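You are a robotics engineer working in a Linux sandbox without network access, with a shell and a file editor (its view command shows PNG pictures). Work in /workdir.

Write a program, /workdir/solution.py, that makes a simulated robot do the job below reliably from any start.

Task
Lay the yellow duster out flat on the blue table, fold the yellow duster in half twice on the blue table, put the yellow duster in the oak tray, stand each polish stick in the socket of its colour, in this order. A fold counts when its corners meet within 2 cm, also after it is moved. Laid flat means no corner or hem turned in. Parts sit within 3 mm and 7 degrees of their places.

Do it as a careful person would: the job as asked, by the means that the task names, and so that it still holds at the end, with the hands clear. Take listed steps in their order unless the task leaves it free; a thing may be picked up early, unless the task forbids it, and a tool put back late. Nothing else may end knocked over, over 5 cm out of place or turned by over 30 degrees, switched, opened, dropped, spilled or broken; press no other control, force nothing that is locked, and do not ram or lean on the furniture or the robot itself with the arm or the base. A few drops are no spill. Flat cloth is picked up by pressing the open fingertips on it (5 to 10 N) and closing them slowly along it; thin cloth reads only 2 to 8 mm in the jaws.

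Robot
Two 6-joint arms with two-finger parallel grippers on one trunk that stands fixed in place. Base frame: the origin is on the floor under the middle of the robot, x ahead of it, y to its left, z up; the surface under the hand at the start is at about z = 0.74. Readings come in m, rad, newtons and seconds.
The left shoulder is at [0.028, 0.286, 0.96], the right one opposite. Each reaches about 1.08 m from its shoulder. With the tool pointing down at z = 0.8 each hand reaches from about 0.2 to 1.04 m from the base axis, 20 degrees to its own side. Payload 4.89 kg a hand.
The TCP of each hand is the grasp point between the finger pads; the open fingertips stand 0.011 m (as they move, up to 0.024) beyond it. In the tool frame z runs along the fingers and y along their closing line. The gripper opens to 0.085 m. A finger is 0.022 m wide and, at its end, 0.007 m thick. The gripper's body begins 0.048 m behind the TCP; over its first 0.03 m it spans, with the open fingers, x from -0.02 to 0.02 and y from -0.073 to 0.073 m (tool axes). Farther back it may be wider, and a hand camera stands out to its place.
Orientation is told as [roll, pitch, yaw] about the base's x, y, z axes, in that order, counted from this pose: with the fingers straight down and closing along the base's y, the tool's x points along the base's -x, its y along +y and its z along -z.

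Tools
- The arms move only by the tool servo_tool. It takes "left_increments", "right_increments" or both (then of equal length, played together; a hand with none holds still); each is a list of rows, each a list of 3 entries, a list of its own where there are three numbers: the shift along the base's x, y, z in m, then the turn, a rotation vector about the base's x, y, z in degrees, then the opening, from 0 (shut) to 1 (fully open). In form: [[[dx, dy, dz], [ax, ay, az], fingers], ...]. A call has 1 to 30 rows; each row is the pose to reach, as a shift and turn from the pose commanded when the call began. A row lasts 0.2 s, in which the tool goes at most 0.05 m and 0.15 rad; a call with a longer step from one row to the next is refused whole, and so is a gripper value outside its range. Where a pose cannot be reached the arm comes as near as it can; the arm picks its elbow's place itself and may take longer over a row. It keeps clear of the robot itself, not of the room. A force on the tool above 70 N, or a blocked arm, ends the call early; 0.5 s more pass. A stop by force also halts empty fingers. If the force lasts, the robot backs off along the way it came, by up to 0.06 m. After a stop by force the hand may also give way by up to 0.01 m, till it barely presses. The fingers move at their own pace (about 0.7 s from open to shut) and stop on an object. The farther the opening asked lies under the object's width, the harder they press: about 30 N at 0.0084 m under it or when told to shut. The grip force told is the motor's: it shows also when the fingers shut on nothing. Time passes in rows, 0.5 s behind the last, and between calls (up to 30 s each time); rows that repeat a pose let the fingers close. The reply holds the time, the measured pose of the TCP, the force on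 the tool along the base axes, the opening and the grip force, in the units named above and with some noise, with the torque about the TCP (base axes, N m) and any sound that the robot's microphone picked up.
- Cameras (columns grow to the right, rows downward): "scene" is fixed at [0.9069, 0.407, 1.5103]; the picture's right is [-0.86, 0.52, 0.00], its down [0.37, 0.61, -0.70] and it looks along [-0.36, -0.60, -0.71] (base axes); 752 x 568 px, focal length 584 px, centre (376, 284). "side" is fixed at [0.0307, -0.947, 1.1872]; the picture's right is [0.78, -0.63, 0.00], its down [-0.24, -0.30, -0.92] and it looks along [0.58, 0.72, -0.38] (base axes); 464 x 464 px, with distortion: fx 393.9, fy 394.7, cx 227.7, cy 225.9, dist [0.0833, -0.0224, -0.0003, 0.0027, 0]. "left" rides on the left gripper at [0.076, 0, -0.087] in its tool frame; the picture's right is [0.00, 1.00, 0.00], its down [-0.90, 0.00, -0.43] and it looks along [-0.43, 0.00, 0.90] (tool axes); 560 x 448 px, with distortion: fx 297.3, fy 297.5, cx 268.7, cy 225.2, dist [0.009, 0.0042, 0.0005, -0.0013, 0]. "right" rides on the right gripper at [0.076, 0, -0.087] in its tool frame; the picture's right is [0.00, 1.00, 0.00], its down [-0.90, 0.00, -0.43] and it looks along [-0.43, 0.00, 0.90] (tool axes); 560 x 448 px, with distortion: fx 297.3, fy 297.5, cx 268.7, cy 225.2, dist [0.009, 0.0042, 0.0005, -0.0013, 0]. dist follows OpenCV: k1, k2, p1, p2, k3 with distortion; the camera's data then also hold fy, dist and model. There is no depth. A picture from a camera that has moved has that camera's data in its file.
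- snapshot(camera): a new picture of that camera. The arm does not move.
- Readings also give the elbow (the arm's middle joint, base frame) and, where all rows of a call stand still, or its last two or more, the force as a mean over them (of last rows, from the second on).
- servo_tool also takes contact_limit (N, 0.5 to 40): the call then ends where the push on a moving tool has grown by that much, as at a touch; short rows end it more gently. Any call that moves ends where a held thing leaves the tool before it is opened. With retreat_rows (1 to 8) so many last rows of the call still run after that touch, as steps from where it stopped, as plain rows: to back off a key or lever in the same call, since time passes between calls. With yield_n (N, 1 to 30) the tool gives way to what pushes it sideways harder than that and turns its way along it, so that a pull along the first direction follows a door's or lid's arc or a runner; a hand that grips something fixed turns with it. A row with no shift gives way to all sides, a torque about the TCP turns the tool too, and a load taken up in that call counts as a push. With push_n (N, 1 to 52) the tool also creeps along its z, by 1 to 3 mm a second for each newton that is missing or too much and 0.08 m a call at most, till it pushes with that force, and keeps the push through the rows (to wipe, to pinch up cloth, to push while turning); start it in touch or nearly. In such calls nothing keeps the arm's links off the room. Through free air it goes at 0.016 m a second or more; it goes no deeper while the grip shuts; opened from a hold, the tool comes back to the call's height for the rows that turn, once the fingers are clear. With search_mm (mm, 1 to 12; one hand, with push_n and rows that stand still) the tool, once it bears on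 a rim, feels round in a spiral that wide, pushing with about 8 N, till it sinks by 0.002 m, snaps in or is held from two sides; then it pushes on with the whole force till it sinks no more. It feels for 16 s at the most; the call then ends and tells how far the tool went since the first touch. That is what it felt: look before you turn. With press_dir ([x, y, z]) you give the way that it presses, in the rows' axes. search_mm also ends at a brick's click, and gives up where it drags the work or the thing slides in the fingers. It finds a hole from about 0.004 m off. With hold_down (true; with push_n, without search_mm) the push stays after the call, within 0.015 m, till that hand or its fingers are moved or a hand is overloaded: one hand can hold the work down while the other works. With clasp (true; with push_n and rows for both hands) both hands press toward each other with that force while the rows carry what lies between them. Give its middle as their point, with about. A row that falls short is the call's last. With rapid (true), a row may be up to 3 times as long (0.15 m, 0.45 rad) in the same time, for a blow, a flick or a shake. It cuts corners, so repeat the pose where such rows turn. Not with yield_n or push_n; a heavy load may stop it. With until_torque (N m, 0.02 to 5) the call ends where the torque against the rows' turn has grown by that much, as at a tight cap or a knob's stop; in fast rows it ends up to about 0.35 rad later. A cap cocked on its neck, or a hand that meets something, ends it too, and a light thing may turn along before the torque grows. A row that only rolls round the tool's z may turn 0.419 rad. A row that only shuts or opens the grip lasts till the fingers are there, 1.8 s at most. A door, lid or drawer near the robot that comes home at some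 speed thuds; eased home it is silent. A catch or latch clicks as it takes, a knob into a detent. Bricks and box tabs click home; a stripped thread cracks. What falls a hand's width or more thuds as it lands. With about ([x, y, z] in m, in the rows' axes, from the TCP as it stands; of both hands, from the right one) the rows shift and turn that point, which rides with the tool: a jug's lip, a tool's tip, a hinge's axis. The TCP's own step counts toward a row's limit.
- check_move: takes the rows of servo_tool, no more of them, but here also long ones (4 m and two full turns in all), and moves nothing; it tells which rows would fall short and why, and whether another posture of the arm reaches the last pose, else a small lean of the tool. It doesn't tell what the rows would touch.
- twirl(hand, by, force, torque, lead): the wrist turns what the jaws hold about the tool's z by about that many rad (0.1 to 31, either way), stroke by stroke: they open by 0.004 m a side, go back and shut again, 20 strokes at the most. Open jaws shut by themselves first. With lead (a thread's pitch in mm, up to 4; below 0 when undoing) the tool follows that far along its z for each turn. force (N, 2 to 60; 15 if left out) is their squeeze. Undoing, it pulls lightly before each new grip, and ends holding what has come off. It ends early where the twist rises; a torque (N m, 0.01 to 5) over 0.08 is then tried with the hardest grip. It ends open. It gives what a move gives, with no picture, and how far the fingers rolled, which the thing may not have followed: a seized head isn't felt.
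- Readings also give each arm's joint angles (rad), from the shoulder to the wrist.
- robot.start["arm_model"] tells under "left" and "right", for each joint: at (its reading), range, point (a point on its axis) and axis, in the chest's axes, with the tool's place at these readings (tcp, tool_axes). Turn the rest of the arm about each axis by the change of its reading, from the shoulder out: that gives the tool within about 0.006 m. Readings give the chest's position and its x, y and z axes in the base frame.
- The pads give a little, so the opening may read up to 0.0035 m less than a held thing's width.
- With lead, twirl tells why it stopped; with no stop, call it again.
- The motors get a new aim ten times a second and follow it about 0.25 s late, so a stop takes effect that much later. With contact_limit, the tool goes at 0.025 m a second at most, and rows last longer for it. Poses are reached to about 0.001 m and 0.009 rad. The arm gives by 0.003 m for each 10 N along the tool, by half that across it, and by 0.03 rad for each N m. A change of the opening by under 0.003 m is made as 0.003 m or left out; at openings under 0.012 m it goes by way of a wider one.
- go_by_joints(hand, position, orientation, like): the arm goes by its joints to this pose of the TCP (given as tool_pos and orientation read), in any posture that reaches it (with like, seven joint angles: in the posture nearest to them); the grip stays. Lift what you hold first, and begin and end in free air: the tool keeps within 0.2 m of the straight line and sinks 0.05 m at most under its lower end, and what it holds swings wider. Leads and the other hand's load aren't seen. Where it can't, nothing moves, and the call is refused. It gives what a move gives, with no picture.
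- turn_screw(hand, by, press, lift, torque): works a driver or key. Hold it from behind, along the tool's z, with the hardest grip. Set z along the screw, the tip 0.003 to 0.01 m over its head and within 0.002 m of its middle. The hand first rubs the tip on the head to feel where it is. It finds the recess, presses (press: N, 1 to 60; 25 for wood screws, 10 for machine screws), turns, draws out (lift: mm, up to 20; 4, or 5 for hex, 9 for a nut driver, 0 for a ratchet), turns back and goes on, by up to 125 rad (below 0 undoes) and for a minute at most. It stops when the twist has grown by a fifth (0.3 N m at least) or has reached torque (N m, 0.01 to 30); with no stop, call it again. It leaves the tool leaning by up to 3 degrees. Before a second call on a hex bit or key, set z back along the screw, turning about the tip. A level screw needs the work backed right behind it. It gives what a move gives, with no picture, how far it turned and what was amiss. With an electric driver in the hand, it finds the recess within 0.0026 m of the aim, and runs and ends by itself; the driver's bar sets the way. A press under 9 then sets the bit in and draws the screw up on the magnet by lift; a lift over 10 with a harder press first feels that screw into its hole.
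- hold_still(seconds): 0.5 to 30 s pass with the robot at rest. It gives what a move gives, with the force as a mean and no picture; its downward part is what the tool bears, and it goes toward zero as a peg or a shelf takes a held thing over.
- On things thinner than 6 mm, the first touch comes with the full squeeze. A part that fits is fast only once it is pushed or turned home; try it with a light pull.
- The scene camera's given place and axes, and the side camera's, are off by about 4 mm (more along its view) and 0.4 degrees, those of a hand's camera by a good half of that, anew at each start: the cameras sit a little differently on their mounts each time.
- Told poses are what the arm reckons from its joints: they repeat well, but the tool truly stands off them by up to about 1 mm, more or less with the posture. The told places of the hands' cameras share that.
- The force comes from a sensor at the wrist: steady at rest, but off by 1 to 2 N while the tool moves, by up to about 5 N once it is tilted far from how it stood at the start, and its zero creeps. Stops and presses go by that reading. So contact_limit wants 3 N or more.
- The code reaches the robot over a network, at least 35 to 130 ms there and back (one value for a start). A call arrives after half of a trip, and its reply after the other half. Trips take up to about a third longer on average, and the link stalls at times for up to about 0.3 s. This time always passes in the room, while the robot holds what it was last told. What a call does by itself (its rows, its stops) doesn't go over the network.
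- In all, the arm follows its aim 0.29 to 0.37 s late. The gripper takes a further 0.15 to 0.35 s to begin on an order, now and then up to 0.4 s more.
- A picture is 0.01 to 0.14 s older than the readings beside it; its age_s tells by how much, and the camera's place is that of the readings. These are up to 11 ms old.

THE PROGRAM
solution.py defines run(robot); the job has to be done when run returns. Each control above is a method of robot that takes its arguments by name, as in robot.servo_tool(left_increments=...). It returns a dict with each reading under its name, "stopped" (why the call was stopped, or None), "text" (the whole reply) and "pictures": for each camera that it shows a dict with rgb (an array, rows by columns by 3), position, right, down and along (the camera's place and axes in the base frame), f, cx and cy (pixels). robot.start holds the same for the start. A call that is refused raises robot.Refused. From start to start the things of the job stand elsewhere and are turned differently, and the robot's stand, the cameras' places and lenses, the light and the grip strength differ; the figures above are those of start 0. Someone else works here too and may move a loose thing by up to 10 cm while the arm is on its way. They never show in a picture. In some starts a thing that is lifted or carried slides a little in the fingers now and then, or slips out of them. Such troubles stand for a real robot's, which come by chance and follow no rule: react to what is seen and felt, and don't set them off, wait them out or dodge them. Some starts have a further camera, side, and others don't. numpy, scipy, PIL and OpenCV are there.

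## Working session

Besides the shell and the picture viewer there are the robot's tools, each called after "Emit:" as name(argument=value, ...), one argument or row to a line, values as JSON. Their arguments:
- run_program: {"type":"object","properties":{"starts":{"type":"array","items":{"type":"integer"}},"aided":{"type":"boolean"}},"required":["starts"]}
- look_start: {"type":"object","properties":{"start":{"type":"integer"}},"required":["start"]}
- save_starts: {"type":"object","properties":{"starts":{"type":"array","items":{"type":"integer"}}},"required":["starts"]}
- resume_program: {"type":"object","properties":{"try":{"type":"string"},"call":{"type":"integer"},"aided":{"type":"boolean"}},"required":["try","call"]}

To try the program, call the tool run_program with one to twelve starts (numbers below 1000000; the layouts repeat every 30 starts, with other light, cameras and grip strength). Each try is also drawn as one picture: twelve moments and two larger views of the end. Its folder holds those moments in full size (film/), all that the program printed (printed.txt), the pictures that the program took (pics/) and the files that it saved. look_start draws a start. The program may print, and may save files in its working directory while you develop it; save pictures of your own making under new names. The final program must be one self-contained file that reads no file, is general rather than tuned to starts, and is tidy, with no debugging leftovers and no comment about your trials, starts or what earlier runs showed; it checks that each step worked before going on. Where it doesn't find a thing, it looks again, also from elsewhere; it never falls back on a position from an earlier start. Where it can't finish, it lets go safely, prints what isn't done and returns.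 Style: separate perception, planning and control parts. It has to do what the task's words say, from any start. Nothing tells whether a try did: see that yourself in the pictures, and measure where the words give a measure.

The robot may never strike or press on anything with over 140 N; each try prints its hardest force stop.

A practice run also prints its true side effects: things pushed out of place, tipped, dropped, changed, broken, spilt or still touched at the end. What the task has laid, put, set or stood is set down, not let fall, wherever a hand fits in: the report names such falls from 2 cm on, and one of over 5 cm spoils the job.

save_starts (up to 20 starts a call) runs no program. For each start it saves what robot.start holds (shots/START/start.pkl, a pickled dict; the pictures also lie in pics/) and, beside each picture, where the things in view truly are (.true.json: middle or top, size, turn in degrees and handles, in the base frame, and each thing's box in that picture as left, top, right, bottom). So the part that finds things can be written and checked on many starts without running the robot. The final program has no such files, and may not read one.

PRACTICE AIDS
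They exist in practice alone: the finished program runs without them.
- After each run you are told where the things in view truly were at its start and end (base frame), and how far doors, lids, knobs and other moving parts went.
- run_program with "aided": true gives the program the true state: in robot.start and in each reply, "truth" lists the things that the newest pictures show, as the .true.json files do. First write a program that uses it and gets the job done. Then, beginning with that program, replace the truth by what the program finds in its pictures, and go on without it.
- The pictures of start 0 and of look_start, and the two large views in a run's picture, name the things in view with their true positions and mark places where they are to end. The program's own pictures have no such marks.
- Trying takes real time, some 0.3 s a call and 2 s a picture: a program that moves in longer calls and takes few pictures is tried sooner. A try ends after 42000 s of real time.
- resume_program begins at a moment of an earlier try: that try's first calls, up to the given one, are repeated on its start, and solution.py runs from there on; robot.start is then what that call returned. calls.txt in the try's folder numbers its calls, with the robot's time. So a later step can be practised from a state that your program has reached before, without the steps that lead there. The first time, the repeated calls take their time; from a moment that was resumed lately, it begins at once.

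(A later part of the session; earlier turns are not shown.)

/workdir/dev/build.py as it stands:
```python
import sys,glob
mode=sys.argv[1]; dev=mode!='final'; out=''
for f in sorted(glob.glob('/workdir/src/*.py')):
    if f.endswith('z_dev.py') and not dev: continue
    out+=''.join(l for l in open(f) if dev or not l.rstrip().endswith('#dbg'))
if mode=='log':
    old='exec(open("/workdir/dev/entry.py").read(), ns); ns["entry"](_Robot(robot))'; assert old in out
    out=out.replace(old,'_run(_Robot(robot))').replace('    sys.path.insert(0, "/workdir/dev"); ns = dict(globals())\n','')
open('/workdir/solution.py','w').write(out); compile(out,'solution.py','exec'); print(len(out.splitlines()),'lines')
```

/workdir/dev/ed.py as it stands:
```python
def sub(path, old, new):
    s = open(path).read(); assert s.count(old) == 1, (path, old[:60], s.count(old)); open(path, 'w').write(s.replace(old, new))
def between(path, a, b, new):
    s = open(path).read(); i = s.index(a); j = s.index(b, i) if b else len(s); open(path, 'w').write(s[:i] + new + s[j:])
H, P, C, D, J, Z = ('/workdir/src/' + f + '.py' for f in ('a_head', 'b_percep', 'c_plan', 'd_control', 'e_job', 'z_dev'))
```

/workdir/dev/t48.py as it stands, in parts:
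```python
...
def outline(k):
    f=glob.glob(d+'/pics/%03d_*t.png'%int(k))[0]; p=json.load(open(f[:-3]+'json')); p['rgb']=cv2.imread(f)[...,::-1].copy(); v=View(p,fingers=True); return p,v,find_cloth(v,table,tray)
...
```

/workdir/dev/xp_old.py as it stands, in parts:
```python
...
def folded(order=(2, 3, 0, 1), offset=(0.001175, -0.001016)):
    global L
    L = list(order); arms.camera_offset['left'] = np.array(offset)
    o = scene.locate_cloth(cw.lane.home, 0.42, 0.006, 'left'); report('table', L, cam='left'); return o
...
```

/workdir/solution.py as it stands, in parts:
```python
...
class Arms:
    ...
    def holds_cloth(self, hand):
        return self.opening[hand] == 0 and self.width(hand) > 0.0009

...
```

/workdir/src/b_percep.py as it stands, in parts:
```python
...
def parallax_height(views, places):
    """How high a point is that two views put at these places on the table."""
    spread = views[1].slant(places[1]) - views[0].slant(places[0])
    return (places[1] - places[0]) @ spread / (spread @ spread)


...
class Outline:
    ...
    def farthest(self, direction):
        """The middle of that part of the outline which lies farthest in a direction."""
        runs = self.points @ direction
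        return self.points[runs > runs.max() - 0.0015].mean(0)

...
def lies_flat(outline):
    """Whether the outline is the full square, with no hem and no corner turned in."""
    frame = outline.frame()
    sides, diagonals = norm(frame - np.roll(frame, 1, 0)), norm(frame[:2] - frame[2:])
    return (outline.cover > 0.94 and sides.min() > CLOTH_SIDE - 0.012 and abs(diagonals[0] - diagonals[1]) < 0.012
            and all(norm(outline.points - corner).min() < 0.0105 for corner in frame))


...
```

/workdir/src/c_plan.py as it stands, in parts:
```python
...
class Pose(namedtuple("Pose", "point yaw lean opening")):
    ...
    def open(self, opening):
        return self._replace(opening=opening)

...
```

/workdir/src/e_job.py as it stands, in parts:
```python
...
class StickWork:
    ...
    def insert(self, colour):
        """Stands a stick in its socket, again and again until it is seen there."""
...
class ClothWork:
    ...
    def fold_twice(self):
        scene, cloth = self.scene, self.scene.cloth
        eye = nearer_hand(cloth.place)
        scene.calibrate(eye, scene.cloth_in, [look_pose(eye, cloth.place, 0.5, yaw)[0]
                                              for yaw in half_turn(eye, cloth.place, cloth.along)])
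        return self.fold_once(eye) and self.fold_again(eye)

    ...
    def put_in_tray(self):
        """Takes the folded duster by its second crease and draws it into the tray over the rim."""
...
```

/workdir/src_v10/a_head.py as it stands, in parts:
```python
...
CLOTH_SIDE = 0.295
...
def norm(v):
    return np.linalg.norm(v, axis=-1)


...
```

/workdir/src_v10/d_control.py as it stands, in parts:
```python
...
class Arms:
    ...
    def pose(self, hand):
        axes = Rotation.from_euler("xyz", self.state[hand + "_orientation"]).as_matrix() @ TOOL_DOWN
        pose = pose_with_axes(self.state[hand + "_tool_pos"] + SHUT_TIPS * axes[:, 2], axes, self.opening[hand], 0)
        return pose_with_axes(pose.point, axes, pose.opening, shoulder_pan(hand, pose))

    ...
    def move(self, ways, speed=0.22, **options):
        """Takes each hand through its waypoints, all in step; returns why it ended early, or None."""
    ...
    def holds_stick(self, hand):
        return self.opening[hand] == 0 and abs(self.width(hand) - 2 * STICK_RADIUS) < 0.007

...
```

```bash
cd /workdir && sed -n 1240,1640p solution.py
```

```text
# Control
# ---------------------------------------------------------------------------------------------

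ROW_TIME, ROW_SHIFT, ROW_TURN, ROWS_PER_CALL = 0.2, 0.044, 0.135, 30
TRAVEL_HEIGHT = 0.11


def closing_steps(opening):
    """Openings row by row; the last 14 mm are one step, since the jaws take small ones there by way of a wider one."""
    return list(np.arange(opening - 0.006, 0.0135, -0.006)) + [0, 0]


class Arms:
    """Moves both arms through poses and reads their sensors and cameras."""

    def __init__(self, robot):
        self.robot, self.state = robot, robot.start
        self.opening = {hand: min(self.width(hand), FULL_OPENING) for hand in HANDS}
        self.camera_offset = {hand: np.zeros(2) for hand in HANDS}

    def width(self, hand):
        return self.state[hand + "_grip_width"]

    def squeeze(self, hand):
        return self.state[hand + "_finger_force"]

    def pose(self, hand):
        axes = Rotation.from_euler("xyz", self.state[hand + "_orientation"]).as_matrix() @ TOOL_DOWN
        pose = pose_with_axes(self.state[hand + "_tool_pos"] + SHUT_TIPS * axes[:, 2], axes, self.opening[hand], 0)
        return pose_with_axes(pose.point, axes, pose.opening, shoulder_pan(hand, pose))

    def view(self, camera):
        picture = self.robot.snapshot(camera=camera)["pictures"][camera]
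        return View(picture, self.camera_offset.get(camera, (0, 0)), camera in HANDS)

    def increments(self, rows):
        """The rows of poses as the robot takes them."""
        arguments = {}
        for hand, poses in rows.items():
            now = self.pose(hand)
            arguments[hand + "_increments"] = [
                [(pose.tcp - now.tcp).tolist(),
                 Rotation.from_matrix(pose.axes @ now.axes.T).as_rotvec(degrees=True).tolist(),
                 float(np.clip(pose.opening / FULL_OPENING, 0, 1))] for pose in poses]
        return arguments

    def play(self, rows, **options):
        """Runs one call with a pose for each row; returns why it was stopped, or None."""
        self.state = self.robot.servo_tool(**self.increments(rows), **options)
        self.opening.update({hand: poses[-1].opening for hand, poses in rows.items()})
        return self.state["stopped"]

    def next_rows(self, ways, speed):
        """One call's rows from the present poses along the ways, and how many waypoints they pass."""
        rows, passed, turned = {hand: [] for hand in ways}, 0, 0.0
        last = {hand: self.pose(hand) for hand in ways}
        for goals in zip(*ways.values()):
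            goals = dict(zip(ways, goals))
            shift = max(norm(goals[hand].point - last[hand].point) for hand in ways)
            angle = max(np.hypot(goals[hand].yaw - last[hand].yaw, norm(goals[hand].lean - last[hand].lean))
                        for hand in ways)
            count = int(max(shift / min(ROW_SHIFT, speed * ROW_TIME), angle / ROW_TURN)) + 1
            for k in range(1, count + 1):
                turned += angle / count
                if turned > 2.9 or len(next(iter(rows.values()))) == ROWS_PER_CALL:
                    return rows, passed
                for hand in ways:
                    rows[hand].append(last[hand].blend(goals[hand], k / count))
            last, passed = goals, passed + 1
        return rows, passed

    def move(self, ways, speed=0.22, **options):
        """Takes each hand through its waypoints, all in step; returns why it ended early, or None."""
        while next(iter(ways.values())):
            rows, passed = self.next_rows(ways, speed)
            if stopped := self.play(rows, **options):
                return stopped
            ends = {hand: poses[-1] for hand, poses in rows.items()}
            if not self.stands_at(ends):
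                self.play(self.next_rows({hand: [pose] for hand, pose in ends.items()}, speed / 2)[0], **options)
                if not self.stands_at(ends):
                    return "fell short"
            ways = {hand: way[passed:] for hand, way in ways.items()}
        return None

    def stands_at(self, poses):
        return all(norm(self.pose(hand).point - pose.point) < 0.015 for hand, pose in poses.items())

    def rise(self, hands):
        """Lifts low hands straight up."""
        poses = {hand: self.pose(hand) for hand in hands}
        ways = {hand: [reaching(hand, pose.at(pose.point, TRAVEL_HEIGHT))] for hand, pose in poses.items()
                if pose.height < TRAVEL_HEIGHT - 0.02}
        if ways:
            self.move(ways)

    def travel(self, goals):
        """Brings empty hands to their goals over everything on the table; a hand without a goal goes to rest."""
        idle = {hand: rest_pose(hand) for hand in HANDS
                if hand not in goals and norm(self.pose(hand).point - rest_pose(hand).point) > 0.05}
        self.rise(HANDS)
        if idle and goals and norm(self.pose("left").point - self.pose("right").point) < 0.4:
            self.move({hand: [self.pose(hand).blend(pose, 0.6)] for hand, pose in idle.items()})
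        over = {hand: reaching(hand, pose.at(pose.point, max(pose.height, TRAVEL_HEIGHT)))
                for hand, pose in goals.items()}
        ways = {hand: [over[hand], goals[hand]] for hand in goals}
        ways.update({hand: [pose] * 2 for hand, pose in idle.items()})
        return self.move(ways) if ways else None

    def set_jaws(self, hands, opening):
        return self.play({hand: [self.pose(hand).open(opening)] for hand in hands})

    def touch_down(self, poses):
        """Sets open fingertips down on the cloth; False if they cannot get there."""
        if self.travel({hand: pose.moved(rise=0.035) for hand, pose in poses.items()}):
            return False
        low = {hand: [pose.moved(rise=0.003 + 0.011 * np.sin(norm(pose.lean)) - tip_retreat(pose.opening))]
               for hand, pose in poses.items()}
        self.move(low, contact_limit=6)
        return all(self.pose(hand).height < 0.025 for hand in poses)

    def pinch(self, holds, push, firmly=True):
        """Presses the fingertips on the cloth and shuts them slowly along it; returns the hands that got some.

        Jaws that stall ease off and shut again, unless the hold need not be firm: that may let layers escape.
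        """
        for _ in range(3):
            wide = min(self.opening[hand] or self.width(hand) for hand in holds)
            openings = [wide] * 8 + closing_steps(wide)
            if not self.play({hand: [self.pose(hand).moved(hold.still * (wide - w) / 2).open(w) for w in openings]
                              for hand, hold in holds.items()}, push_n=push):
                break
        for hand in holds:
            for _ in range(4 * firmly):
                if self.squeeze(hand) < 15 and self.holds_cloth(hand):
                    self.play({hand: [self.pose(hand).open(w) for w in (self.width(hand) + 0.0035, 0, 0)]}, push_n=push)
        return [hand for hand in holds if self.holds_cloth(hand) and self.squeeze(hand) > (9 if firmly else 2)]

    def clamp(self, hand):
        """Shuts the fingers slowly on cloth that stands between them; False unless they get all four layers."""
        for _ in range(3):
            if not self.play({hand: [self.pose(hand).open(w) for w in closing_steps(self.width(hand))]}):
                break
        return self.holds_four_layers(hand)

    def step_along(self, hand, pose):
        """Lets go of a standing ridge, passes over it and shuts on it again at a pose."""
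        held = self.pose(hand)
        self.move({hand: [held.at(held.point, CLAMP_HEIGHT - 0.003)]})
        self.set_jaws([hand], 0.016)
        way = [held.at(held.point, RIDGE_HEIGHT).open(0.016), pose.at(pose.point, RIDGE_HEIGHT), pose]
        self.move({hand: way}, 0.06)
        return self.clamp(hand)

    def scoop(self, hand, approach, closing):
        """Slides the lower finger along the table and shuts the upper one onto it; the jaws lag by a row."""
        if (self.travel({hand: approach.moved(rise=0.02)}) or self.move({hand: [approach]}, contact_limit=8)
                and self.pose(hand).point[2] > approach.point[2] + 0.003):
            return False
        self.move({hand: closing[:1]}, 0.03)
        rows = [pose.open(later.opening) for pose, later in zip(closing, closing[1:])]
        if self.play({hand: rows + closing[-1:] * 2}):
            self.set_jaws([hand], 0)
        return self.holds_four_layers(hand)

    def drag(self, ways):
        """Slides the cloth over the table under lightly pressing fingertips."""
        if self.touch_down({hand: way[0] for hand, way in ways.items()}):
            self.move({hand: [pose.at(pose.point, self.pose(hand).height) for pose in way[:1] * 4 + way]
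                       for hand, way in ways.items()}, 0.075, push_n=3)
        self.rise(ways)

    def stroke(self, hand, way):
        """Goes down to the start of a low way and along it."""
        if not self.travel({hand: way[0].moved(rise=0.03)}) and not self.move({hand: way[:1]}, contact_limit=4):
            self.move({hand: way[1:]}, 0.05)

    def draw_taut(self, ways):
        """Moves the hands apart along their ways until the cloth between them pulls."""
        for _ in range(3):
            stopped = self.move(ways, contact_limit=3.5)
            if not stopped or self.state["right_ft_force"][1] - self.state["left_ft_force"][1] > 2.5:
                return

    def holds_cloth(self, hand):
        return self.opening[hand] == 0 and self.width(hand) > 0.0009

    def holds_four_layers(self, hand):
        return self.opening[hand] == 0 and self.width(hand) > 0.0029

    def holds_stick(self, hand):
        return self.opening[hand] == 0 and abs(self.width(hand) - 2 * STICK_RADIUS) < 0.007

    def carry_cloth(self, ways, speed):
        """Follows the ways to their end even if a hand loses its hold, so that the cloth is laid and not dropped."""
        for _ in range(3):
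            if not self.move(ways, speed):
                break
            hand, way = next(iter(ways.items()))
            here = self.pose(hand).point
            gaps = [gap_to_segment(here, a.point, b.point) for a, b in zip(way, way[1:])]
            passed = int(np.argmin(gaps)) + 1 if gaps and min(gaps) < 0.02 else 0
            ways = {hand: way[passed:] for hand, way in ways.items()}
        return all(self.holds_cloth(hand) for hand in ways)

    def let_go(self, hands, opening=0.03):
        self.set_jaws(hands, opening)
        self.rise(hands)

    def slip_off(self, hands):
        """Opens leaning hands a little and draws them back along their fingers."""
        self.set_jaws(hands, 0.02)
        poses = {hand: self.pose(hand) for hand in hands}
        self.move({hand: [reaching(hand, pose._replace(point=pose.point - 0.035 * pose.axes[:, 2]))]
                   for hand, pose in poses.items()}, 0.06)

    def withdraw(self):
        """Sets down whatever is still held and takes both hands to rest."""
        if shut := [hand for hand in HANDS if self.opening[hand] == 0]:
            self.move({hand: [self.pose(hand).at(self.pose(hand).point, 0.005)] for hand in shut}, contact_limit=4)
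            self.let_go(shut, STICK_OPENING)
        self.travel({})


# ---------------------------------------------------------------------------------------------
# The job
# ---------------------------------------------------------------------------------------------

ROUNDS, ATTEMPTS = 30, 7


class Scene:
    """Finds the things with the cameras and keeps where they were last seen."""

    def __init__(self, arms):
        self.arms, self.sticks = arms, {}
        views = self.survey()
        self.stand = self.seek("stand", lambda view: find_stand(view, self.table), None, 0.3, views=views)
        self.tray = self.seek("tray", lambda view: find_tray(view, self.table), None, 0.42, views=views)
        self.note_sticks(views)
        for colour in COLOURS:
            if colour not in self.sticks:
                self.locate_stick(colour)
        self.cloth = self.seek("duster", self.cloth_in, None, 0.5, views=views)

    def survey(self):
        """Finds the table by looking over it, and again if it lies otherwise than thought; returns the last views."""
        first = {camera: View(picture, fingers=camera in HANDS)
                 for camera, picture in self.arms.robot.start["pictures"].items() if camera != "side"}
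        self.table, seen = find_table(first.values()), [view for camera, view in first.items() if camera in HANDS]
        if self.table is None:
            self.table = box(np.array([0.7, 0.0]), AHEAD, 0.7, 1.4)        # all that the arms reach
        for _ in range(3):
            views = [self.look(place, 0.5, yaw=0) for place in survey_places(self.table)]
            seen += views
            guess, self.table = self.table, find_table(seen)
            if self.table is None:
                raise Trouble("the blue table was not found")
            if abs(self.table - guess).max() < 0.06:
                break
        return views

    def look(self, place, distance, hand=None, yaw=None):
        """A hand camera's view of a place on the table."""
        hand = hand or nearer_hand(place)
        if yaw is None:
            pose = best_look_pose(hand, place, distance, self.arms.pose(hand).yaw)
        else:
            pose = look_pose(hand, place, distance, yaw)[0]
        self.arms.travel({hand: pose})
        return self.arms.view(hand)

    def hints(self, find, last_place, views):
        """Places worth a close look: the last one, those in the given views, then those from a new search."""
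        def new_views():
            yield from views
            yield self.arms.view("scene")
            for shift, distance in (((0, 0), 0.5), ((0.05, 0.14), 0.4), ((-0.05, -0.14), 0.4)):
                for place in survey_places(self.table):
                    yield self.look(place + shift, distance)

        if last_place is not None:
            yield last_place
        for view in new_views():
            if thing := find(view):
                yield thing.place

    def seek(self, name, find, last_place, distance, hand=None, views=()):
        """A thing as seen from close by and in the middle of the picture."""
        for tries, place in enumerate(self.hints(find, last_place, views)):
            aside = toward(2.4 * tries) * 0.2 * distance * (tries % 3 == 2)        # sheen may hide it from right above
            for attempt in range(3):
                thing = find(self.look(place + aside, distance + 0.05 * attempt, hand))
                if thing is None:
                    break
                if getattr(thing, "whole", True) and norm(thing.place - place) < 0.2 * distance or attempt == 2:
                    return thing
                place = thing.place
        raise Trouble(f"the {name} was not found")

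    def calibrate(self, hand, find, poses):
        """Sees a thing from two poses, half a turn apart, which shows the camera's error and removes it."""
        views = []
        for pose in poses:
            self.arms.travel({hand: pose})
            views.append(self.arms.view(hand))
        things = [find(view) for view in views]
        if all(thing and getattr(thing, "whole", True) for thing in things):
            offset = camera_offset(views, [thing.place for thing in things])
            if norm(offset) < 0.009:
                self.arms.camera_offset[hand] += offset

    def cloth_in(self, view, height=0.003):
        self.note_sticks([view])
        return find_cloth(view, self.table, self.tray, height)

    def note_sticks(self, views):
        for colour in COLOURS:
            seen = [(norm(view.slant(stick.place)) + 3 * (1 - stick.fit), stick) for view in views
                    if (stick := find_stick(view, colour, self.table, self.stand))]
            if seen:
                self.sticks[colour] = min(seen, key=lambda entry: entry[0])[1]

    def locate_stick(self, colour, hand=None):
        def find(view):
            self.note_sticks([view])
            return find_stick(view, colour, self.table, self.stand)

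        last = self.sticks[colour].place if colour in self.sticks else None
        self.sticks[colour] = self.seek(colour + " stick", find, last, 0.25, hand)
        return self.sticks[colour]

    def locate_socket(self, colour, hand):
        socket = self.seek(colour + " socket", lambda view: find_socket(view, colour, self.table),
                           self.stand.sockets[colour], 0.25, hand)
        self.stand = self.stand.moved_to(colour, socket.place)
        return socket

    def locate_cloth(self, expected=None, distance=0.5, height=0.003, hand=None):
        last = self.cloth.place if expected is None else expected
        self.cloth = self.seek("duster", lambda view: self.cloth_in(view, height), last, distance, hand)
        return self.cloth

    def corner_height(self, side):
        """How far the duster's corner on this side stands over the table, seen from both sides of its diagonal."""
        corner = max(self.cloth.frame(), key=side.dot)
        hand, outward = nearer_hand(corner), unit(corner - self.cloth.place)
        views = [self.look(corner - outward * 0.06 + across(outward) * offset, 0.27, hand, heading(-outward))
                 for offset in (0.15, -0.15)]
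        outlines = [self.cloth_in(view, 0.0) for view in views]
        height = parallax_height(views, [outline.farthest(outward) for outline in outlines]) if all(outlines) else 0.0
        return height

    def locate_tray(self):
        self.tray = self.seek("tray", lambda view: find_tray(view, self.table), self.tray.place, 0.42)
        return self.tray

    def has_room(self, place):
        """Whether fingers can press on the table or the tray's floor here."""
        in_tray = depth_in(self.tray.border(), place) > 0.04
        return in_tray or depth_in(self.table, place) > 0.02 and clear_of(place, self.obstacles(), 0.04)

    def obstacles(self):
        return [self.tray.border(), self.stand.border()]

    def sticks_but(self, colour):
        return np.array([stick.place for other, stick in self.sticks.items() if other != colour])

    def things_but(self, colour):
        """Points along the borders of everything on the table except one stick."""
        borders = self.obstacles() + [place + STICK_RADIUS * RIM[::5] for place in self.sticks_but(colour)]
        points = [np.linspace(a, b, int(norm(b - a) / 0.01) + 2)
                  for border in borders for a, b in zip(border, np.roll(border, -1, 0))]
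        return np.vstack(points + [self.cloth.points[::4]])


class StickWork:
    """Moves the sticks aside and stands them in their sockets."""

    def __init__(self, arms, scene):
        self.arms, self.scene = arms, scene

    def grasp(self, hand, pose):
        """Shuts the fingers on a stick; False if there was none."""
        self.arms.travel({hand: pose.moved(rise=0.035)})
        if self.arms.move({hand: [pose]}, contact_limit=4):
            self.arms.rise([hand])
            return False
        self.arms.set_jaws([hand], 0)
        if not self.arms.holds_stick(hand):
            self.arms.let_go([hand], STICK_OPENING)
        return self.arms.holds_stick(hand)

    def carry(self, hand, way):
        """False, with the hand open and raised, if the stick is lost on the way."""
        self.arms.move({hand: [pose.open(0) for pose in way]}, 0.15)
        if not self.arms.holds_stick(hand):
            self.arms.let_go([hand], STICK_OPENING)
        return self.arms.holds_stick(hand)

    def set_down(self, hand, pose):
```

```bash
cd /workdir && sed -n 1640,2100p solution.py
```

```text
    def set_down(self, hand, pose):
        self.arms.move({hand: [pose.open(0).moved(rise=-0.008)]}, contact_limit=4)
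        self.arms.let_go([hand], STICK_OPENING)

    def set_upright(self, colour, stick, places):
        things = self.scene.things_but(colour)
        for hand, pose, tilt in plan_righting(stick, things):
            if goal := plan_set_down(hand, places, pose.yaw, tilt, things):
                place, standing = goal
                turned = stick_pose(stick.place, pose.yaw, tilt).moved(rise=0.07)
                way = [pose.moved(rise=0.09), turned, standing.moved(rise=0.07), standing.moved(rise=0.015)]
                if self.grasp(hand, pose) and self.carry(hand, way):
                    self.set_down(hand, standing)
                    self.scene.sticks[colour] = Stick(place, None, 1.0)
                return
        raise Trouble(f"the {colour} stick lies out of reach")

    def bring(self, colour, is_good, keep_out, cost, looking_hand=None):
        """Stands a stick on a place that is_good accepts, with both hands in turn if need be; returns it as seen."""
        for _ in range(8):
            stick = self.scene.locate_stick(colour, looking_hand if is_good(self.scene.sticks[colour].place) else None)
            if stick.axis is None and is_good(stick.place):
                return stick
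            things, others = self.scene.things_but(colour), self.scene.sticks_but(colour)
            free = free_places(self.scene.table, things, [self.scene.stand.border(0.085), self.scene.tray.border()])
            good = sorted((p for p in free if is_good(p) and clear_of(p, keep_out, 0)),
                          key=lambda p: norm(p - stick.place) + cost(p) + 0.3 * passes(stick.place, p, others))
            between = sorted((p for p in free if all(reaches_upright(hand, p) for hand in HANDS)),
                             key=lambda p: norm(p - stick.place))
            if stick.axis is not None:
                self.set_upright(colour, stick, between + good)
            elif not (self.shift(colour, stick, good, things) or self.shift(colour, stick, between, things)):
                raise Trouble(f"the {colour} stick is out of reach")
        raise Trouble(f"the {colour} stick could not be moved")

    def shift(self, colour, stick, places, things):
        """Carries an upright stick to the first of the places that a hand can bring it to; False if none can."""
        plans = []
        for hand in HANDS:
            if grasp := plan_stick_grasp(hand, stick.place, things, 0):
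                effort, yaw, tilt = grasp
                if goal := plan_set_down(hand, places, yaw, tilt, things):
                    rank = next(k for k, place in enumerate(places) if place is goal[0])
                    plans.append((effort + rank / len(places), hand, stick_pose(stick.place, yaw, tilt), *goal))
        if not plans:
            return False
        _, hand, pose, place, standing = min(plans, key=lambda plan: plan[0])
        rise = carrying_height(stick.place, place, things, self.scene.sticks_but(colour))
        way = [pose.moved(rise=rise), standing.moved(rise=rise), standing.moved(rise=min(rise, 0.046))]
        if self.grasp(hand, pose) and self.carry(hand, way):
            self.set_down(hand, standing)
            self.scene.sticks[colour] = Stick(place, None, 1.0)
        return True

    def inserting_hand(self, colour):
        return max(HANDS, key=lambda hand: spare_over(hand, self.scene.stand.sockets[colour]))

    def clear_away(self, lane):
        """Moves every stick out of the lane and away from the duster."""
        def clearance(place):
            return min(-depth_in(lane.border(0.05), place), -depth_in(self.scene.cloth.points, place) - 0.09)

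        moved = False
        for _ in range(2 * len(COLOURS)):
            in_the_way = [colour for colour, stick in self.scene.sticks.items() if clearance(stick.place) < 0]
            if not in_the_way:
                return moved
            colour = max(in_the_way, key=lambda c: self.scene.sticks[c].place[1])
            hand, moved = self.inserting_hand(colour), True
            self.bring(colour, lambda place: clearance(place) >= 0, [lane.border(0.075, beyond=0.06)],
                       lambda place: 0.3 * (not reaches_upright(hand, place)) + 5 * max(0, 0.025 - clearance(place)))
        raise Trouble("the sticks could not be moved out of the duster's way")

    def insert(self, colour):
        """Stands a stick in its socket, again and again until it is seen there."""
        scene = self.scene
        for _ in range(6):
            hand = self.inserting_hand(colour)
            if scene.locate_socket(colour, hand).filled:
                return
            stick = self.bring(colour, lambda place: reaches_upright(hand, place), [],
                               lambda place: 5 * max(0, 0.03 - spare_over(hand, place)), hand)
            yaw = -SIDE[hand] * np.pi / 2 + wrap(heading(scene.stand.along) + SIDE[hand] * np.pi / 2, np.pi)
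            things = scene.things_but(colour)
            grasp = plan_stick_grasp(hand, stick.place, things, yaw, most_tilt=0)
            if grasp and self.grasp(hand, pose := stick_pose(stick.place, grasp[1], 0)):
                way = way_to_socket(pose, scene.stand.sockets[colour], yaw, things)
                if self.carry(hand, way):
                    self.push_home(hand, colour, yaw)
        raise Trouble(f"the {colour} stick is not in its socket")

    def push_home(self, hand, colour, yaw):
        """Looks at the socket past the held stick, lowers the stick and feels for the hole if it meets the rim."""
        arms, scene = self.arms, self.scene
        for _ in range(3):
            if not self.carry(hand, [socket_look_pose(hand, scene.stand.sockets[colour], yaw)]):
                return
            if seen := find_socket(arms.view(hand), colour, scene.table):
                scene.stand = scene.stand.moved_to(colour, seen.place)
            seated = stick_pose(scene.stand.sockets[colour], yaw, 0, opening=0).moved(rise=SOCKET_FLOOR)
            if not self.carry(hand, [seated.moved(rise=0.077), seated.moved(rise=0.03)]):
                return
            arms.move({hand: [seated.moved(rise=-0.006)]}, contact_limit=4)
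            for feeling in ({}, {"search_mm": 2}, {"search_mm": 5}):        # a wide search drags the stand along
                if arms.pose(hand).point[2] > seated.point[2] + 0.002:
                    arms.play({hand: [arms.pose(hand)] * 10}, push_n=10, **feeling)
            if arms.pose(hand).point[2] < seated.point[2] + 0.012:
                break
            self.carry(hand, [seated.moved(rise=0.077)])
        else:
            arms.move({hand: [seated.moved(rise=-0.006)]}, contact_limit=4)
        scene.stand = scene.stand.moved_to(colour, arms.pose(hand).point[:2])
        scene.sticks[colour] = Stick(scene.stand.sockets[colour], None, 1.0)
        arms.let_go([hand], 0.038)

    def insert_all(self):
        scene = self.scene
        for hand, colour in {self.inserting_hand(colour): colour for colour in COLOURS}.items():
            place = scene.locate_socket(colour, hand).place
            scene.calibrate(hand, lambda view: find_socket(view, colour, scene.table),
                            [socket_look_pose(hand, place, yaw).open(FULL_OPENING) for yaw in half_turn(hand, place)])
        waiting = list(COLOURS)
        while waiting:
            colour = min(waiting, key=lambda name: norm(scene.sticks[name].place - scene.stand.place))
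            self.insert(colour)
            waiting.remove(colour)


class ClothWork:
    """Lays the duster out, folds it and puts it away."""

    def __init__(self, arms, scene, sticks):
        self.arms, self.scene, self.sticks = arms, scene, sticks
        self.lane = plan_lane(scene.table, scene.tray, scene.stand)
        self.held, self.missed, self.loose_side = [], [], np.zeros(2)

    def take(self, holds, poses, push, firmly=True):
        """Pinches the cloth at all holds; if one hand gets none, all let go again."""
        holding = self.arms.pinch(holds, push, firmly) if self.arms.touch_down(poses) else []
        if len(holding) < len(holds):
            self.missed += [hold.place for hand, hold in holds.items() if hand not in holding]
            self.arms.let_go(list(holds), PINCH_OPENING)
            return False
        self.missed, self.loose_side = [], np.zeros(2)
        return True

    def span(self):
        return norm(self.arms.pose("left").point - self.arms.pose("right").point)

    def swing(self, hands, place, height):
        return self.arms.carry_cloth(swing_ways({hand: self.arms.pose(hand) for hand in hands}, place, height), 0.15)

    def spread_out(self, hands, direction):
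        """Opens the fingers low over the table while they smooth the pinched cloth out in a direction."""
        down = {hand: self.arms.pose(hand) for hand in hands}
        self.arms.play({hand: [pose.moved(direction * w / 2, np.sin(norm(pose.lean)) * w / 2).open(w)
                               for w in np.linspace(0.014, PINCH_OPENING, 6)] for hand, pose in down.items()})
        self.arms.rise(hands)
        self.held = [pose.point[:2] for pose in down.values()] if len(hands) == 2 else []

    def hang_by_one_hand(self, hand):
        """Lets the duster hang out and lays it down aslant; returns where it will be."""
        track = track_aslant(self.lane, hand)
        self.swing([hand], *track[0])
        self.arms.carry_cloth(track_ways(track[1:], 0, [hand]), 0.13)
        self.spread_out([hand], np.zeros(2))
        return (track[0][0] + 1.5 * track[-1][0]) / 2.5

    def hang_by_both_hands(self):
        """Draws the hanging duster taut between the hands and lays it down over the table's edge."""
        arms, aloft = self.arms, (self.lane.at(0.05), HANG_HEIGHT)
        if self.swing(HANDS, *aloft):
            arms.draw_taut(track_ways([aloft], 0.4))
        span = self.span() - 0.01
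        lane = self.lane.for_span(span)
        track = track_over_edge(lane)
        if not all(arms.holds_cloth(hand) for hand in HANDS):
            track = [(lane.at(lane.reach - 0.08), 0.05), *track[-2:]]
        arms.carry_cloth(track_ways(track, span), 0.11)
        self.spread_out(HANDS, AHEAD)
        return lane.at(lane.reach - 0.14)

    def drag(self, ways, goal):
        self.arms.drag(ways)
        self.held, self.missed = [], []
        return self.scene.locate_cloth(goal)

    def slide(self, outline, shift):
        """Draws the duster over the table, which pulls out ridges and unrolls a trailing hem."""
        ways = plan_slide(outline, shift)
        return self.drag(ways, outline.place + shift) if ways else outline

    def smooth(self, outline):
        """Draws the duster clear of the table's edge.

        A nearly flat one is then drawn back, which pulls out the fingers' ridge, and has its corners stroked.
        """
        nearly_flat = outline.cover > 0.75
        if (room := outline.points[:, 0].min() - self.lane.near) < (0.055 if nearly_flat else 0.01):
            outline = self.slide(outline, ((0.09 if nearly_flat else 0.06) - max(room, -0.02)) * AHEAD)
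        if outline.cover > 0.8:
            room = outline.points[:, 0].min() - self.lane.near
            outline = self.slide(outline, -np.clip(room - 0.02, 0.02, 0.1) * AHEAD)
        if outline.cover > 0.93:
            for hand, way in smoothing_strokes(outline):
                if all(clear_of(pose.point, self.scene.obstacles(), 0.03) for pose in way):
                    self.arms.stroke(hand, way)
            outline = self.scene.locate_cloth()
        return outline

    def turn(self, outline, facing, goal=None):
        """Turns the duster so that what faces this heading will face the lane's; None if the arms cannot."""
        goal = self.lane.home if goal is None else goal
        ways = plan_turn(outline, wrap(self.lane.facing - facing), goal, self.scene.has_room)
        return ways and self.drag(ways, goal)

    def has_room(self, lift):
        return all(self.scene.has_room(hold.place) for hold in lift.holds.values())

    def two_hand_lift(self, outline, turns_left=2):
        """The most promising lift by both hands, for which the duster may first be turned; or None."""
        turn_cost = 0.6 if turns_left < 2 else 0.06 if outline.cover > 0.42 else 0.15
        for right, left in hem_pairs(outline, self.lane, self.held, self.missed, turn_cost):
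            lift = pair_lift(outline, right, left, self.lane)
            if lift and self.has_room(lift):
                return lift
            if turns_left and (after := self.turn(outline, facing_of(left.place, right.place))):
                return self.two_hand_lift(after, turns_left - 1)
        return None

    def one_hand_lift(self, outline):
        lift = None
        for lift in one_hand_lifts(outline, self.missed, self.loose_side):
            if self.has_room(lift):
                break
        if lift is None:
            raise Trouble("the duster is out of reach")
        return lift

    def lay_flat(self):
        """Hangs the duster by what look like two of its corners and lays it down, again and again until it is flat.

        One that is folded small, or gets no flatter, is hung from one hand.
        """
        scene, best, stalled = self.scene, 0.0, 0
        outline = scene.locate_cloth()
        for _ in range(ROUNDS):
            if self.sticks.clear_away(self.lane):
                outline = scene.locate_cloth()
            if lies_flat(outline):
                return
            stalled = 0 if outline.cover > min(best + 0.04, 0.7) else stalled + 1
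            best = max(best, outline.cover)
            by_one_hand = stalled >= 4 or self.loose_side.any()
            lift = not by_one_hand and self.two_hand_lift(outline) or self.one_hand_lift(scene.cloth)
            if not self.take(*lift, PINCH_PUSH):
                outline = scene.locate_cloth()
            elif len(lift.holds) == 1:
                outline, best = scene.locate_cloth(self.hang_by_one_hand(*lift.holds)), 0.0
            else:
                outline = self.smooth(scene.locate_cloth(self.hang_by_both_hands()))
        if not lies_flat(outline):
            raise Trouble("the duster could not be laid flat")

    def turn_curl_away(self):
        """Turns the flat duster if the corner that would end on top curls up, since it would not meet the others."""
        for _ in range(3):
            curls = self.scene.corner_height(TOP_CORNER) >= 0.008
            if not (curls and self.turn(self.scene.cloth, self.lane.facing + np.pi / 2)):
                return
            self.lay_flat()

    def fold_once(self, eye):
        """Pinches both ends of the crease, so that the halves hang side by side, and lays them down on each other."""
        track = laying_track(self.lane.at(0), AHEAD, EDGE_PROFILE)
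        for _ in range(4):
            outline = self.scene.locate_cloth(hand=eye)
            holds = first_fold_holds(outline)
            facing = facing_of(holds["left"].place, holds["right"].place)
            lift = Lift(holds, press_poses(holds, PINCH_OPENING, cameras_out(facing)))
            if lift.poses is None or not self.has_room(lift):
                self.turn(outline, facing)
            elif self.take(*lift, PINCH_PUSH):
                span = self.span()
                self.swing(HANDS, *track[0])
                self.arms.carry_cloth(track_ways(track, span, trail=FIRST_TRAIL), 0.09)
                self.arms.slip_off(HANDS)
                break
        return is_folded(self.scene.locate_cloth(track[-1][0] - AHEAD * CLOTH_SIDE / 5, 0.42, 0.006, eye), 1)

    def take_strip(self, fold):
        """Pinches up a ridge at the strip's side and follows it to the middle, where a pinch would take one layer."""
        hand, hold = fold.hand, Hold(fold.pinch.point[:2], fold.pinch.closing, np.zeros(2))
        if not self.take({hand: hold}, {hand: fold.pinch}, DEEP_PUSH, firmly=False):
            return False
        for pose in fold.clamps:
            if not self.arms.step_along(hand, pose):
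                self.arms.let_go([hand], 0.016)
                return False
        return True

    def lies_folded(self, outline, floor=0.0):
        """Whether the duster is folded twice with its corners together; one rolled under props the others up."""
        return is_folded(outline, 2) and self.scene.corner_height(self.loose_side) < floor + 0.016

    def fold_again(self, eye):
        """Lifts the strip by its middle and lays its halves on each other; the new crease is left standing up."""
        for _ in range(4):
            outline = self.scene.locate_cloth(hand=eye)
            fold = plan_second_fold(outline, self.lane, self.scene.tray)
            if fold is None or not self.scene.has_room(fold.pinch.point[:2]):
                self.slide(outline, self.lane.home - outline.place)
            elif self.take_strip(fold):
                self.arms.carry_cloth({fold.hand: fold.way}, 0.09)
                self.arms.let_go([fold.hand])
                self.loose_side = -AHEAD - LEFTWARD
                return self.lies_folded(self.scene.locate_cloth(fold.place, 0.33, 0.006, eye))
        return False

    def fold_twice(self):
        scene, cloth = self.scene, self.scene.cloth
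        eye = nearer_hand(cloth.place)
        scene.calibrate(eye, scene.cloth_in, [look_pose(eye, cloth.place, 0.5, yaw)[0]
                                              for yaw in half_turn(eye, cloth.place, cloth.along)])
        return self.fold_once(eye) and self.fold_again(eye)

    def raise_crease(self, outline):
        """Pinches the second crease up at one end; it stays raised when it is let go."""
        hold = crease_corner_hold(outline)
        hand = nearer_hand(hold.place)
        poses = press_poses({hand: hold}, CREASE_OPENING, cameras_out(0))
        if poses and self.take({hand: hold}, poses, CREASE_PUSH, firmly=False):
            self.spread_out([hand], hold.closing)

    def put_in_tray(self):
        """Takes the folded duster by its second crease and draws it into the tray over the rim."""
        arms, scene = self.arms, self.scene
        for _ in range(4):
            tray, outline = scene.locate_tray(), scene.locate_cloth(None, 0.33, 0.006)
            scoop = is_folded(outline, 2) and plan_scoop(outline, tray)
            if not scoop:
                return False
            hand = scoop.hand
            if arms.scoop(hand, scoop.approach, scoop.closing):
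                arms.carry_cloth({hand: [scoop.lifted, scoop.way_into(tray)[0]]}, 0.09)
                seen = find_tray(arms.view(hand), scene.table)
                if seen and norm(seen.place - tray.place) > 0.015:
                    tray = seen
                arms.carry_cloth({hand: scoop.way_into(tray)}, 0.08)
                arms.slip_off([hand])
                self.loose_side = -scoop.inward - across(scoop.inward)
                outline = scene.locate_cloth(tray.place, 0.33, 0.011, hand)
                inside = all(depth_in(tray.border(), point) > 0.004 for point in outline.points)
                return inside and self.lies_folded(outline, TRAY_FLOOR)
            arms.slip_off([hand])
            self.raise_crease(scene.locate_cloth(None, 0.33, 0.006))
        return False

    def finish(self):
        """Lays out, folds and stows the duster; if a fold or the stowing goes wrong it starts afresh."""
        for _ in range(ATTEMPTS):
            self.lay_flat()
            self.turn_curl_away()
            if self.fold_twice() and self.put_in_tray():
                return
        raise Trouble("a fold did not come out true")


def run(robot):
    arms, undone = Arms(robot), ["the duster is not folded and in the tray", "the sticks are not all in their sockets"]
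    try:
        scene = Scene(arms)
        sticks = StickWork(arms, scene)
        ClothWork(arms, scene, sticks).finish()
        undone.pop(0)
        sticks.insert_all()
        print("Done: the duster is folded and in the tray, and the sticks stand in their sockets.")
    except (Trouble, robot.Refused) as trouble:
        print(f"Stopped because {trouble}: {' and '.join(undone)}.")
    arms.withdraw()
```

```bash
cd /workdir && grep -n -A3 "height = parallax_height" src/e_job.py; head -c 1500 runs/088*324*/calls.txt; ls runs | tail -5
```

```text
133:        height = parallax_height(views, [outline.farthest(outward) for outline in outlines]) if all(outlines) else 0.0
134-        log("curl", round(height * 1e3, 1), _cloth() and [round(c[2] * 1e3 - 740) for c in _cloth()["own_corners"] if norm(c[:2] - corner) < 0.05])  #dbg
135-        return height
136-
1 2.8 s servo_tool
2 2.8 s snapshot
3 5.0 s servo_tool
4 5.0 s snapshot
5 8.3 s servo_tool
6 8.4 s snapshot
7 10.5 s servo_tool
8 10.5 s snapshot
9 13.5 s servo_tool
10 13.6 s snapshot
11 15.6 s servo_tool
12 15.7 s snapshot
13 19.0 s servo_tool
14 19.1 s snapshot
15 21.1 s servo_tool
16 21.4 s snapshot
17 24.1 s servo_tool
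18 24.1 s snapshot
19 26.7 s servo_tool
20 26.7 s snapshot
21 30.5 s servo_tool
22 30.6 s snapshot
23 32.0 s servo_tool
24 32.0 s snapshot
25 35.2 s servo_tool
26 35.3 s snapshot
27 37.5 s servo_tool
28 39.6 s servo_tool
29 41.6 s servo_tool
30 46.1 s servo_tool
31 48.9 s servo_tool
32 50.4 s servo_tool
33 51.4 s servo_tool
34 52.6 s servo_tool
35 52.7 s snapshot
36 56.5 s servo_tool
37 56.6 s snapshot
38 59.2 s servo_tool
39 61.2 s servo_tool
40 63.1 s servo_tool
41 66.9 s servo_tool
42 68.2 s servo_tool
43 69.6 s servo_tool
44 70.7 s servo_tool
45 71.9 s servo_tool
46 72.0 s snapshot
47 74.4 s servo_tool
48 74.4 s snapshot
49 76.8 s servo_tool
50 78.9 s servo_tool
51 80.3 s servo_tool
52 83.4 s servo_tool
53 84.6 s servo_tool
54 85.9 s servo_tool
55 86.9 s servo_tool
56 88.2 s servo_tool
57 88.2 s snapshot
58 91.9 s servo_tool
59 92.0 s snapshot
60 96.9 s servo_tool
61 98.9 s servo_tool
62 103.4 s servo_tool
63 105.2 s servo_tool
64 106.9 s servo_tool
65 111.7 s servo_tool
66 115.9 s servo_tool
67 122.6 s servo_tool
68 126.6 s servo_tool
69 128.5 s servo_tool
70 129.7 s servo_tool
71 133.1 s servo_tool
72 136.6 s servo_tool
73 136.6 s snapshot
74 140.9 s088_start331
088_start332
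088_start335
088_start339
088_start340
```

```bash
cd /workdir && python3 - <<'E'
import sys; sys.path.insert(0,'dev')
from ed import *
between(J,"        height = parallax_height(views","\n    def locate_tray","        return parallax_height(views, [outline.farthest(outward) for outline in outlines]) if all(outlines) else 0.0\n")
sub(P,"""    return (outline.cover > 0.94 and sides.min() > CLOTH_SIDE - 0.012 and abs(diagonals[0] - diagonals[1]) < 0.012
            and all(norm(outline.points - corner).min() < 0.0105 for corner in frame))""",
"""    hems = np.linspace(frame, np.roll(frame, 1, 0), 15).reshape(-1, 2)
    return (outline.cover > 0.94 and sides.min() > CLOTH_SIDE - 0.012 and abs(diagonals[0] - diagonals[1]) < 0.012
            and all(norm(outline.points - place).min() < 0.0105 for place in hems))""")
sub(J,"""        self.arms.move({hand: [pose.open(0) for pose in way]}, 0.15)
        if not self.arms.holds_stick(hand):
""","""        self.arms.move({hand: [pose.open(0) for pose in way]}, 0.15)
        if not self.arms.holds_stick(hand):
            print("A stick slipped out of the fingers; it is looked for and taken again.")
""")
sub(J,"""            if self.fold_twice() and self.put_in_tray():
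                return
""","""            if self.fold_twice() and self.put_in_tray():
                return
            print("The duster did not come out truly folded; it is laid out again.")
""")
E
grep -n -B2 -A14 "def carry_cloth" src/d_control.py; grep -n -A10 "def finish" src/e_job.py
```

```text
201-        return self.opening[hand] == 0 and abs(self.width(hand) - 2 * STICK_RADIUS) < 0.007
202-
203:    def carry_cloth(self, ways, speed):
204-        """Follows the ways to their end even if a hand loses its hold, so that the cloth is laid and not dropped."""
205-        for _ in range(3):
206-            if not self.move(ways, speed):
207-                break
208-            hand, way = next(iter(ways.items()))
209-            here = self.pose(hand).point
210-            gaps = [gap_to_segment(here, a.point, b.point) for a, b in zip(way, way[1:])]
211-            passed = int(np.argmin(gaps)) + 1 if gaps and min(gaps) < 0.02 else 0
212-            ways = {hand: way[passed:] for hand, way in ways.items()}
213-        return all(self.holds_cloth(hand) for hand in ways)
214-
215-    def let_go(self, hands, opening=0.03):
216-        self.set_jaws(hands, opening)
217-        self.rise(hands)
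559:    def finish(self):
560-        """Lays out, folds and stows the duster; if a fold or the stowing goes wrong it starts afresh."""
561-        for _ in range(ATTEMPTS):
562-            self.lay_flat()
563-            self.turn_curl_away()
564-            log("FLAT")  #dbg
565-            if self.fold_twice() and self.put_in_tray():
566-                return
567-            print("The duster did not come out truly folded; it is laid out again.")
568-            log("AGAIN")  #dbg
569-        raise Trouble("a fold did not come out true")
```

```bash
cd /workdir && python3 - <<'E'
import sys; sys.path.insert(0,'dev')
from ed import *
sub(J,"The duster did not come out truly folded; it is laid out again.","The duster did not come out truly folded.")
sub(D,'''so that the cloth is laid and not dropped."""
''','''so that the cloth is laid and not dropped."""
        holding = [hand for hand in ways if self.holds_cloth(hand)]
''')
sub(D,"""        return all(self.holds_cloth(hand) for hand in ways)
""","""        if not all(self.holds_cloth(hand) for hand in holding):
            print("The duster slipped out of a hand.")
        return all(self.holds_cloth(hand) for hand in ways)
""")
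E
python3 dev/build.py final && awk 'length>120' solution.py | wc -l; python3 -m pyflakes solution.py 2>&1 | head; cp solution.py solution_v11.py; rm -rf src_v11; cp -r src src_v11; cat dev/t48.py
```

```text
2024 lines
0
python3.13: No module named pyflakes
# replay the choice of hems in an unlogged run: t48.py RUNDIR PIC...
import sys,glob,json,cv2,numpy as np
exec(''.join(l for f in ('a_head','b_percep','c_plan') for l in open('/workdir/src/%s.py'%f)))
d=sys.argv[1]; n=int(d.split('start')[1])%30
T={t['name']:t for f in glob.glob('shots/%d/pics/*.true.json'%n) for t in json.load(open(f))['things']}
table=box(np.array(T['blue table']['top'][:2])+[.006,0],AHEAD,.668,1.21); tr=T['duster tray']; tray=Tray(np.array(tr['top'][:2]),toward(np.radians(tr['yaw'])))
lane=plan_lane(table,tray,Stand(table.mean(0)-(.016,.29),LEFTWARD,{})); ims=[]
def outline(k):
    f=glob.glob(d+'/pics/%03d_*t.png'%int(k))[0]; p=json.load(open(f[:-3]+'json')); p['rgb']=cv2.imread(f)[...,::-1].copy(); v=View(p,fingers=True); return p,v,find_cloth(v,table,tray)
if __name__=='__main__':
  for k in sys.argv[2:]:
    p,v,o=outline(k); g=Grid(lane.at(.2),.28,.002); im=np.uint8(v.on_grid(p['rgb'],g,.003))[...,::-1].copy(); u=lambda q:tuple(int(x) for x in ((q-g.start)/g.step)[::-1]); s=[]
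    for t in o.tips: cv2.putText(im,'%d'%(t.merit*99),u(t.place),0,.4,(0,0,0),1)
    for r,l in hem_pairs(o,lane,[],[],.6)[:4]:
        f=facing_of(l.place,r.place); s.append('%.2f m%.2f%s'%(f,pair_merit(o,r,l),'+' if pair_lift(o,r,l,lane) else ' '))
    print(k,' | '.join(s)); cv2.putText(im,k,(2,12),0,.45,(255,255,255),1); ims.append(im)
  ims+=[ims[0]*0]*(-len(ims)%6); cv2.imwrite('v/a.jpg',np.vstack([np.hstack(ims[i:i+6]) for i in range(0,len(ims),6)]))
  for a in (.97,-2.17,2.54,-.6):
    w=plan_turn(outline(sys.argv[2])[2],a,lane.home,lambda p:True); print(a,w and round(w['left'][-1].yaw-w['left'][0].yaw,2))
```

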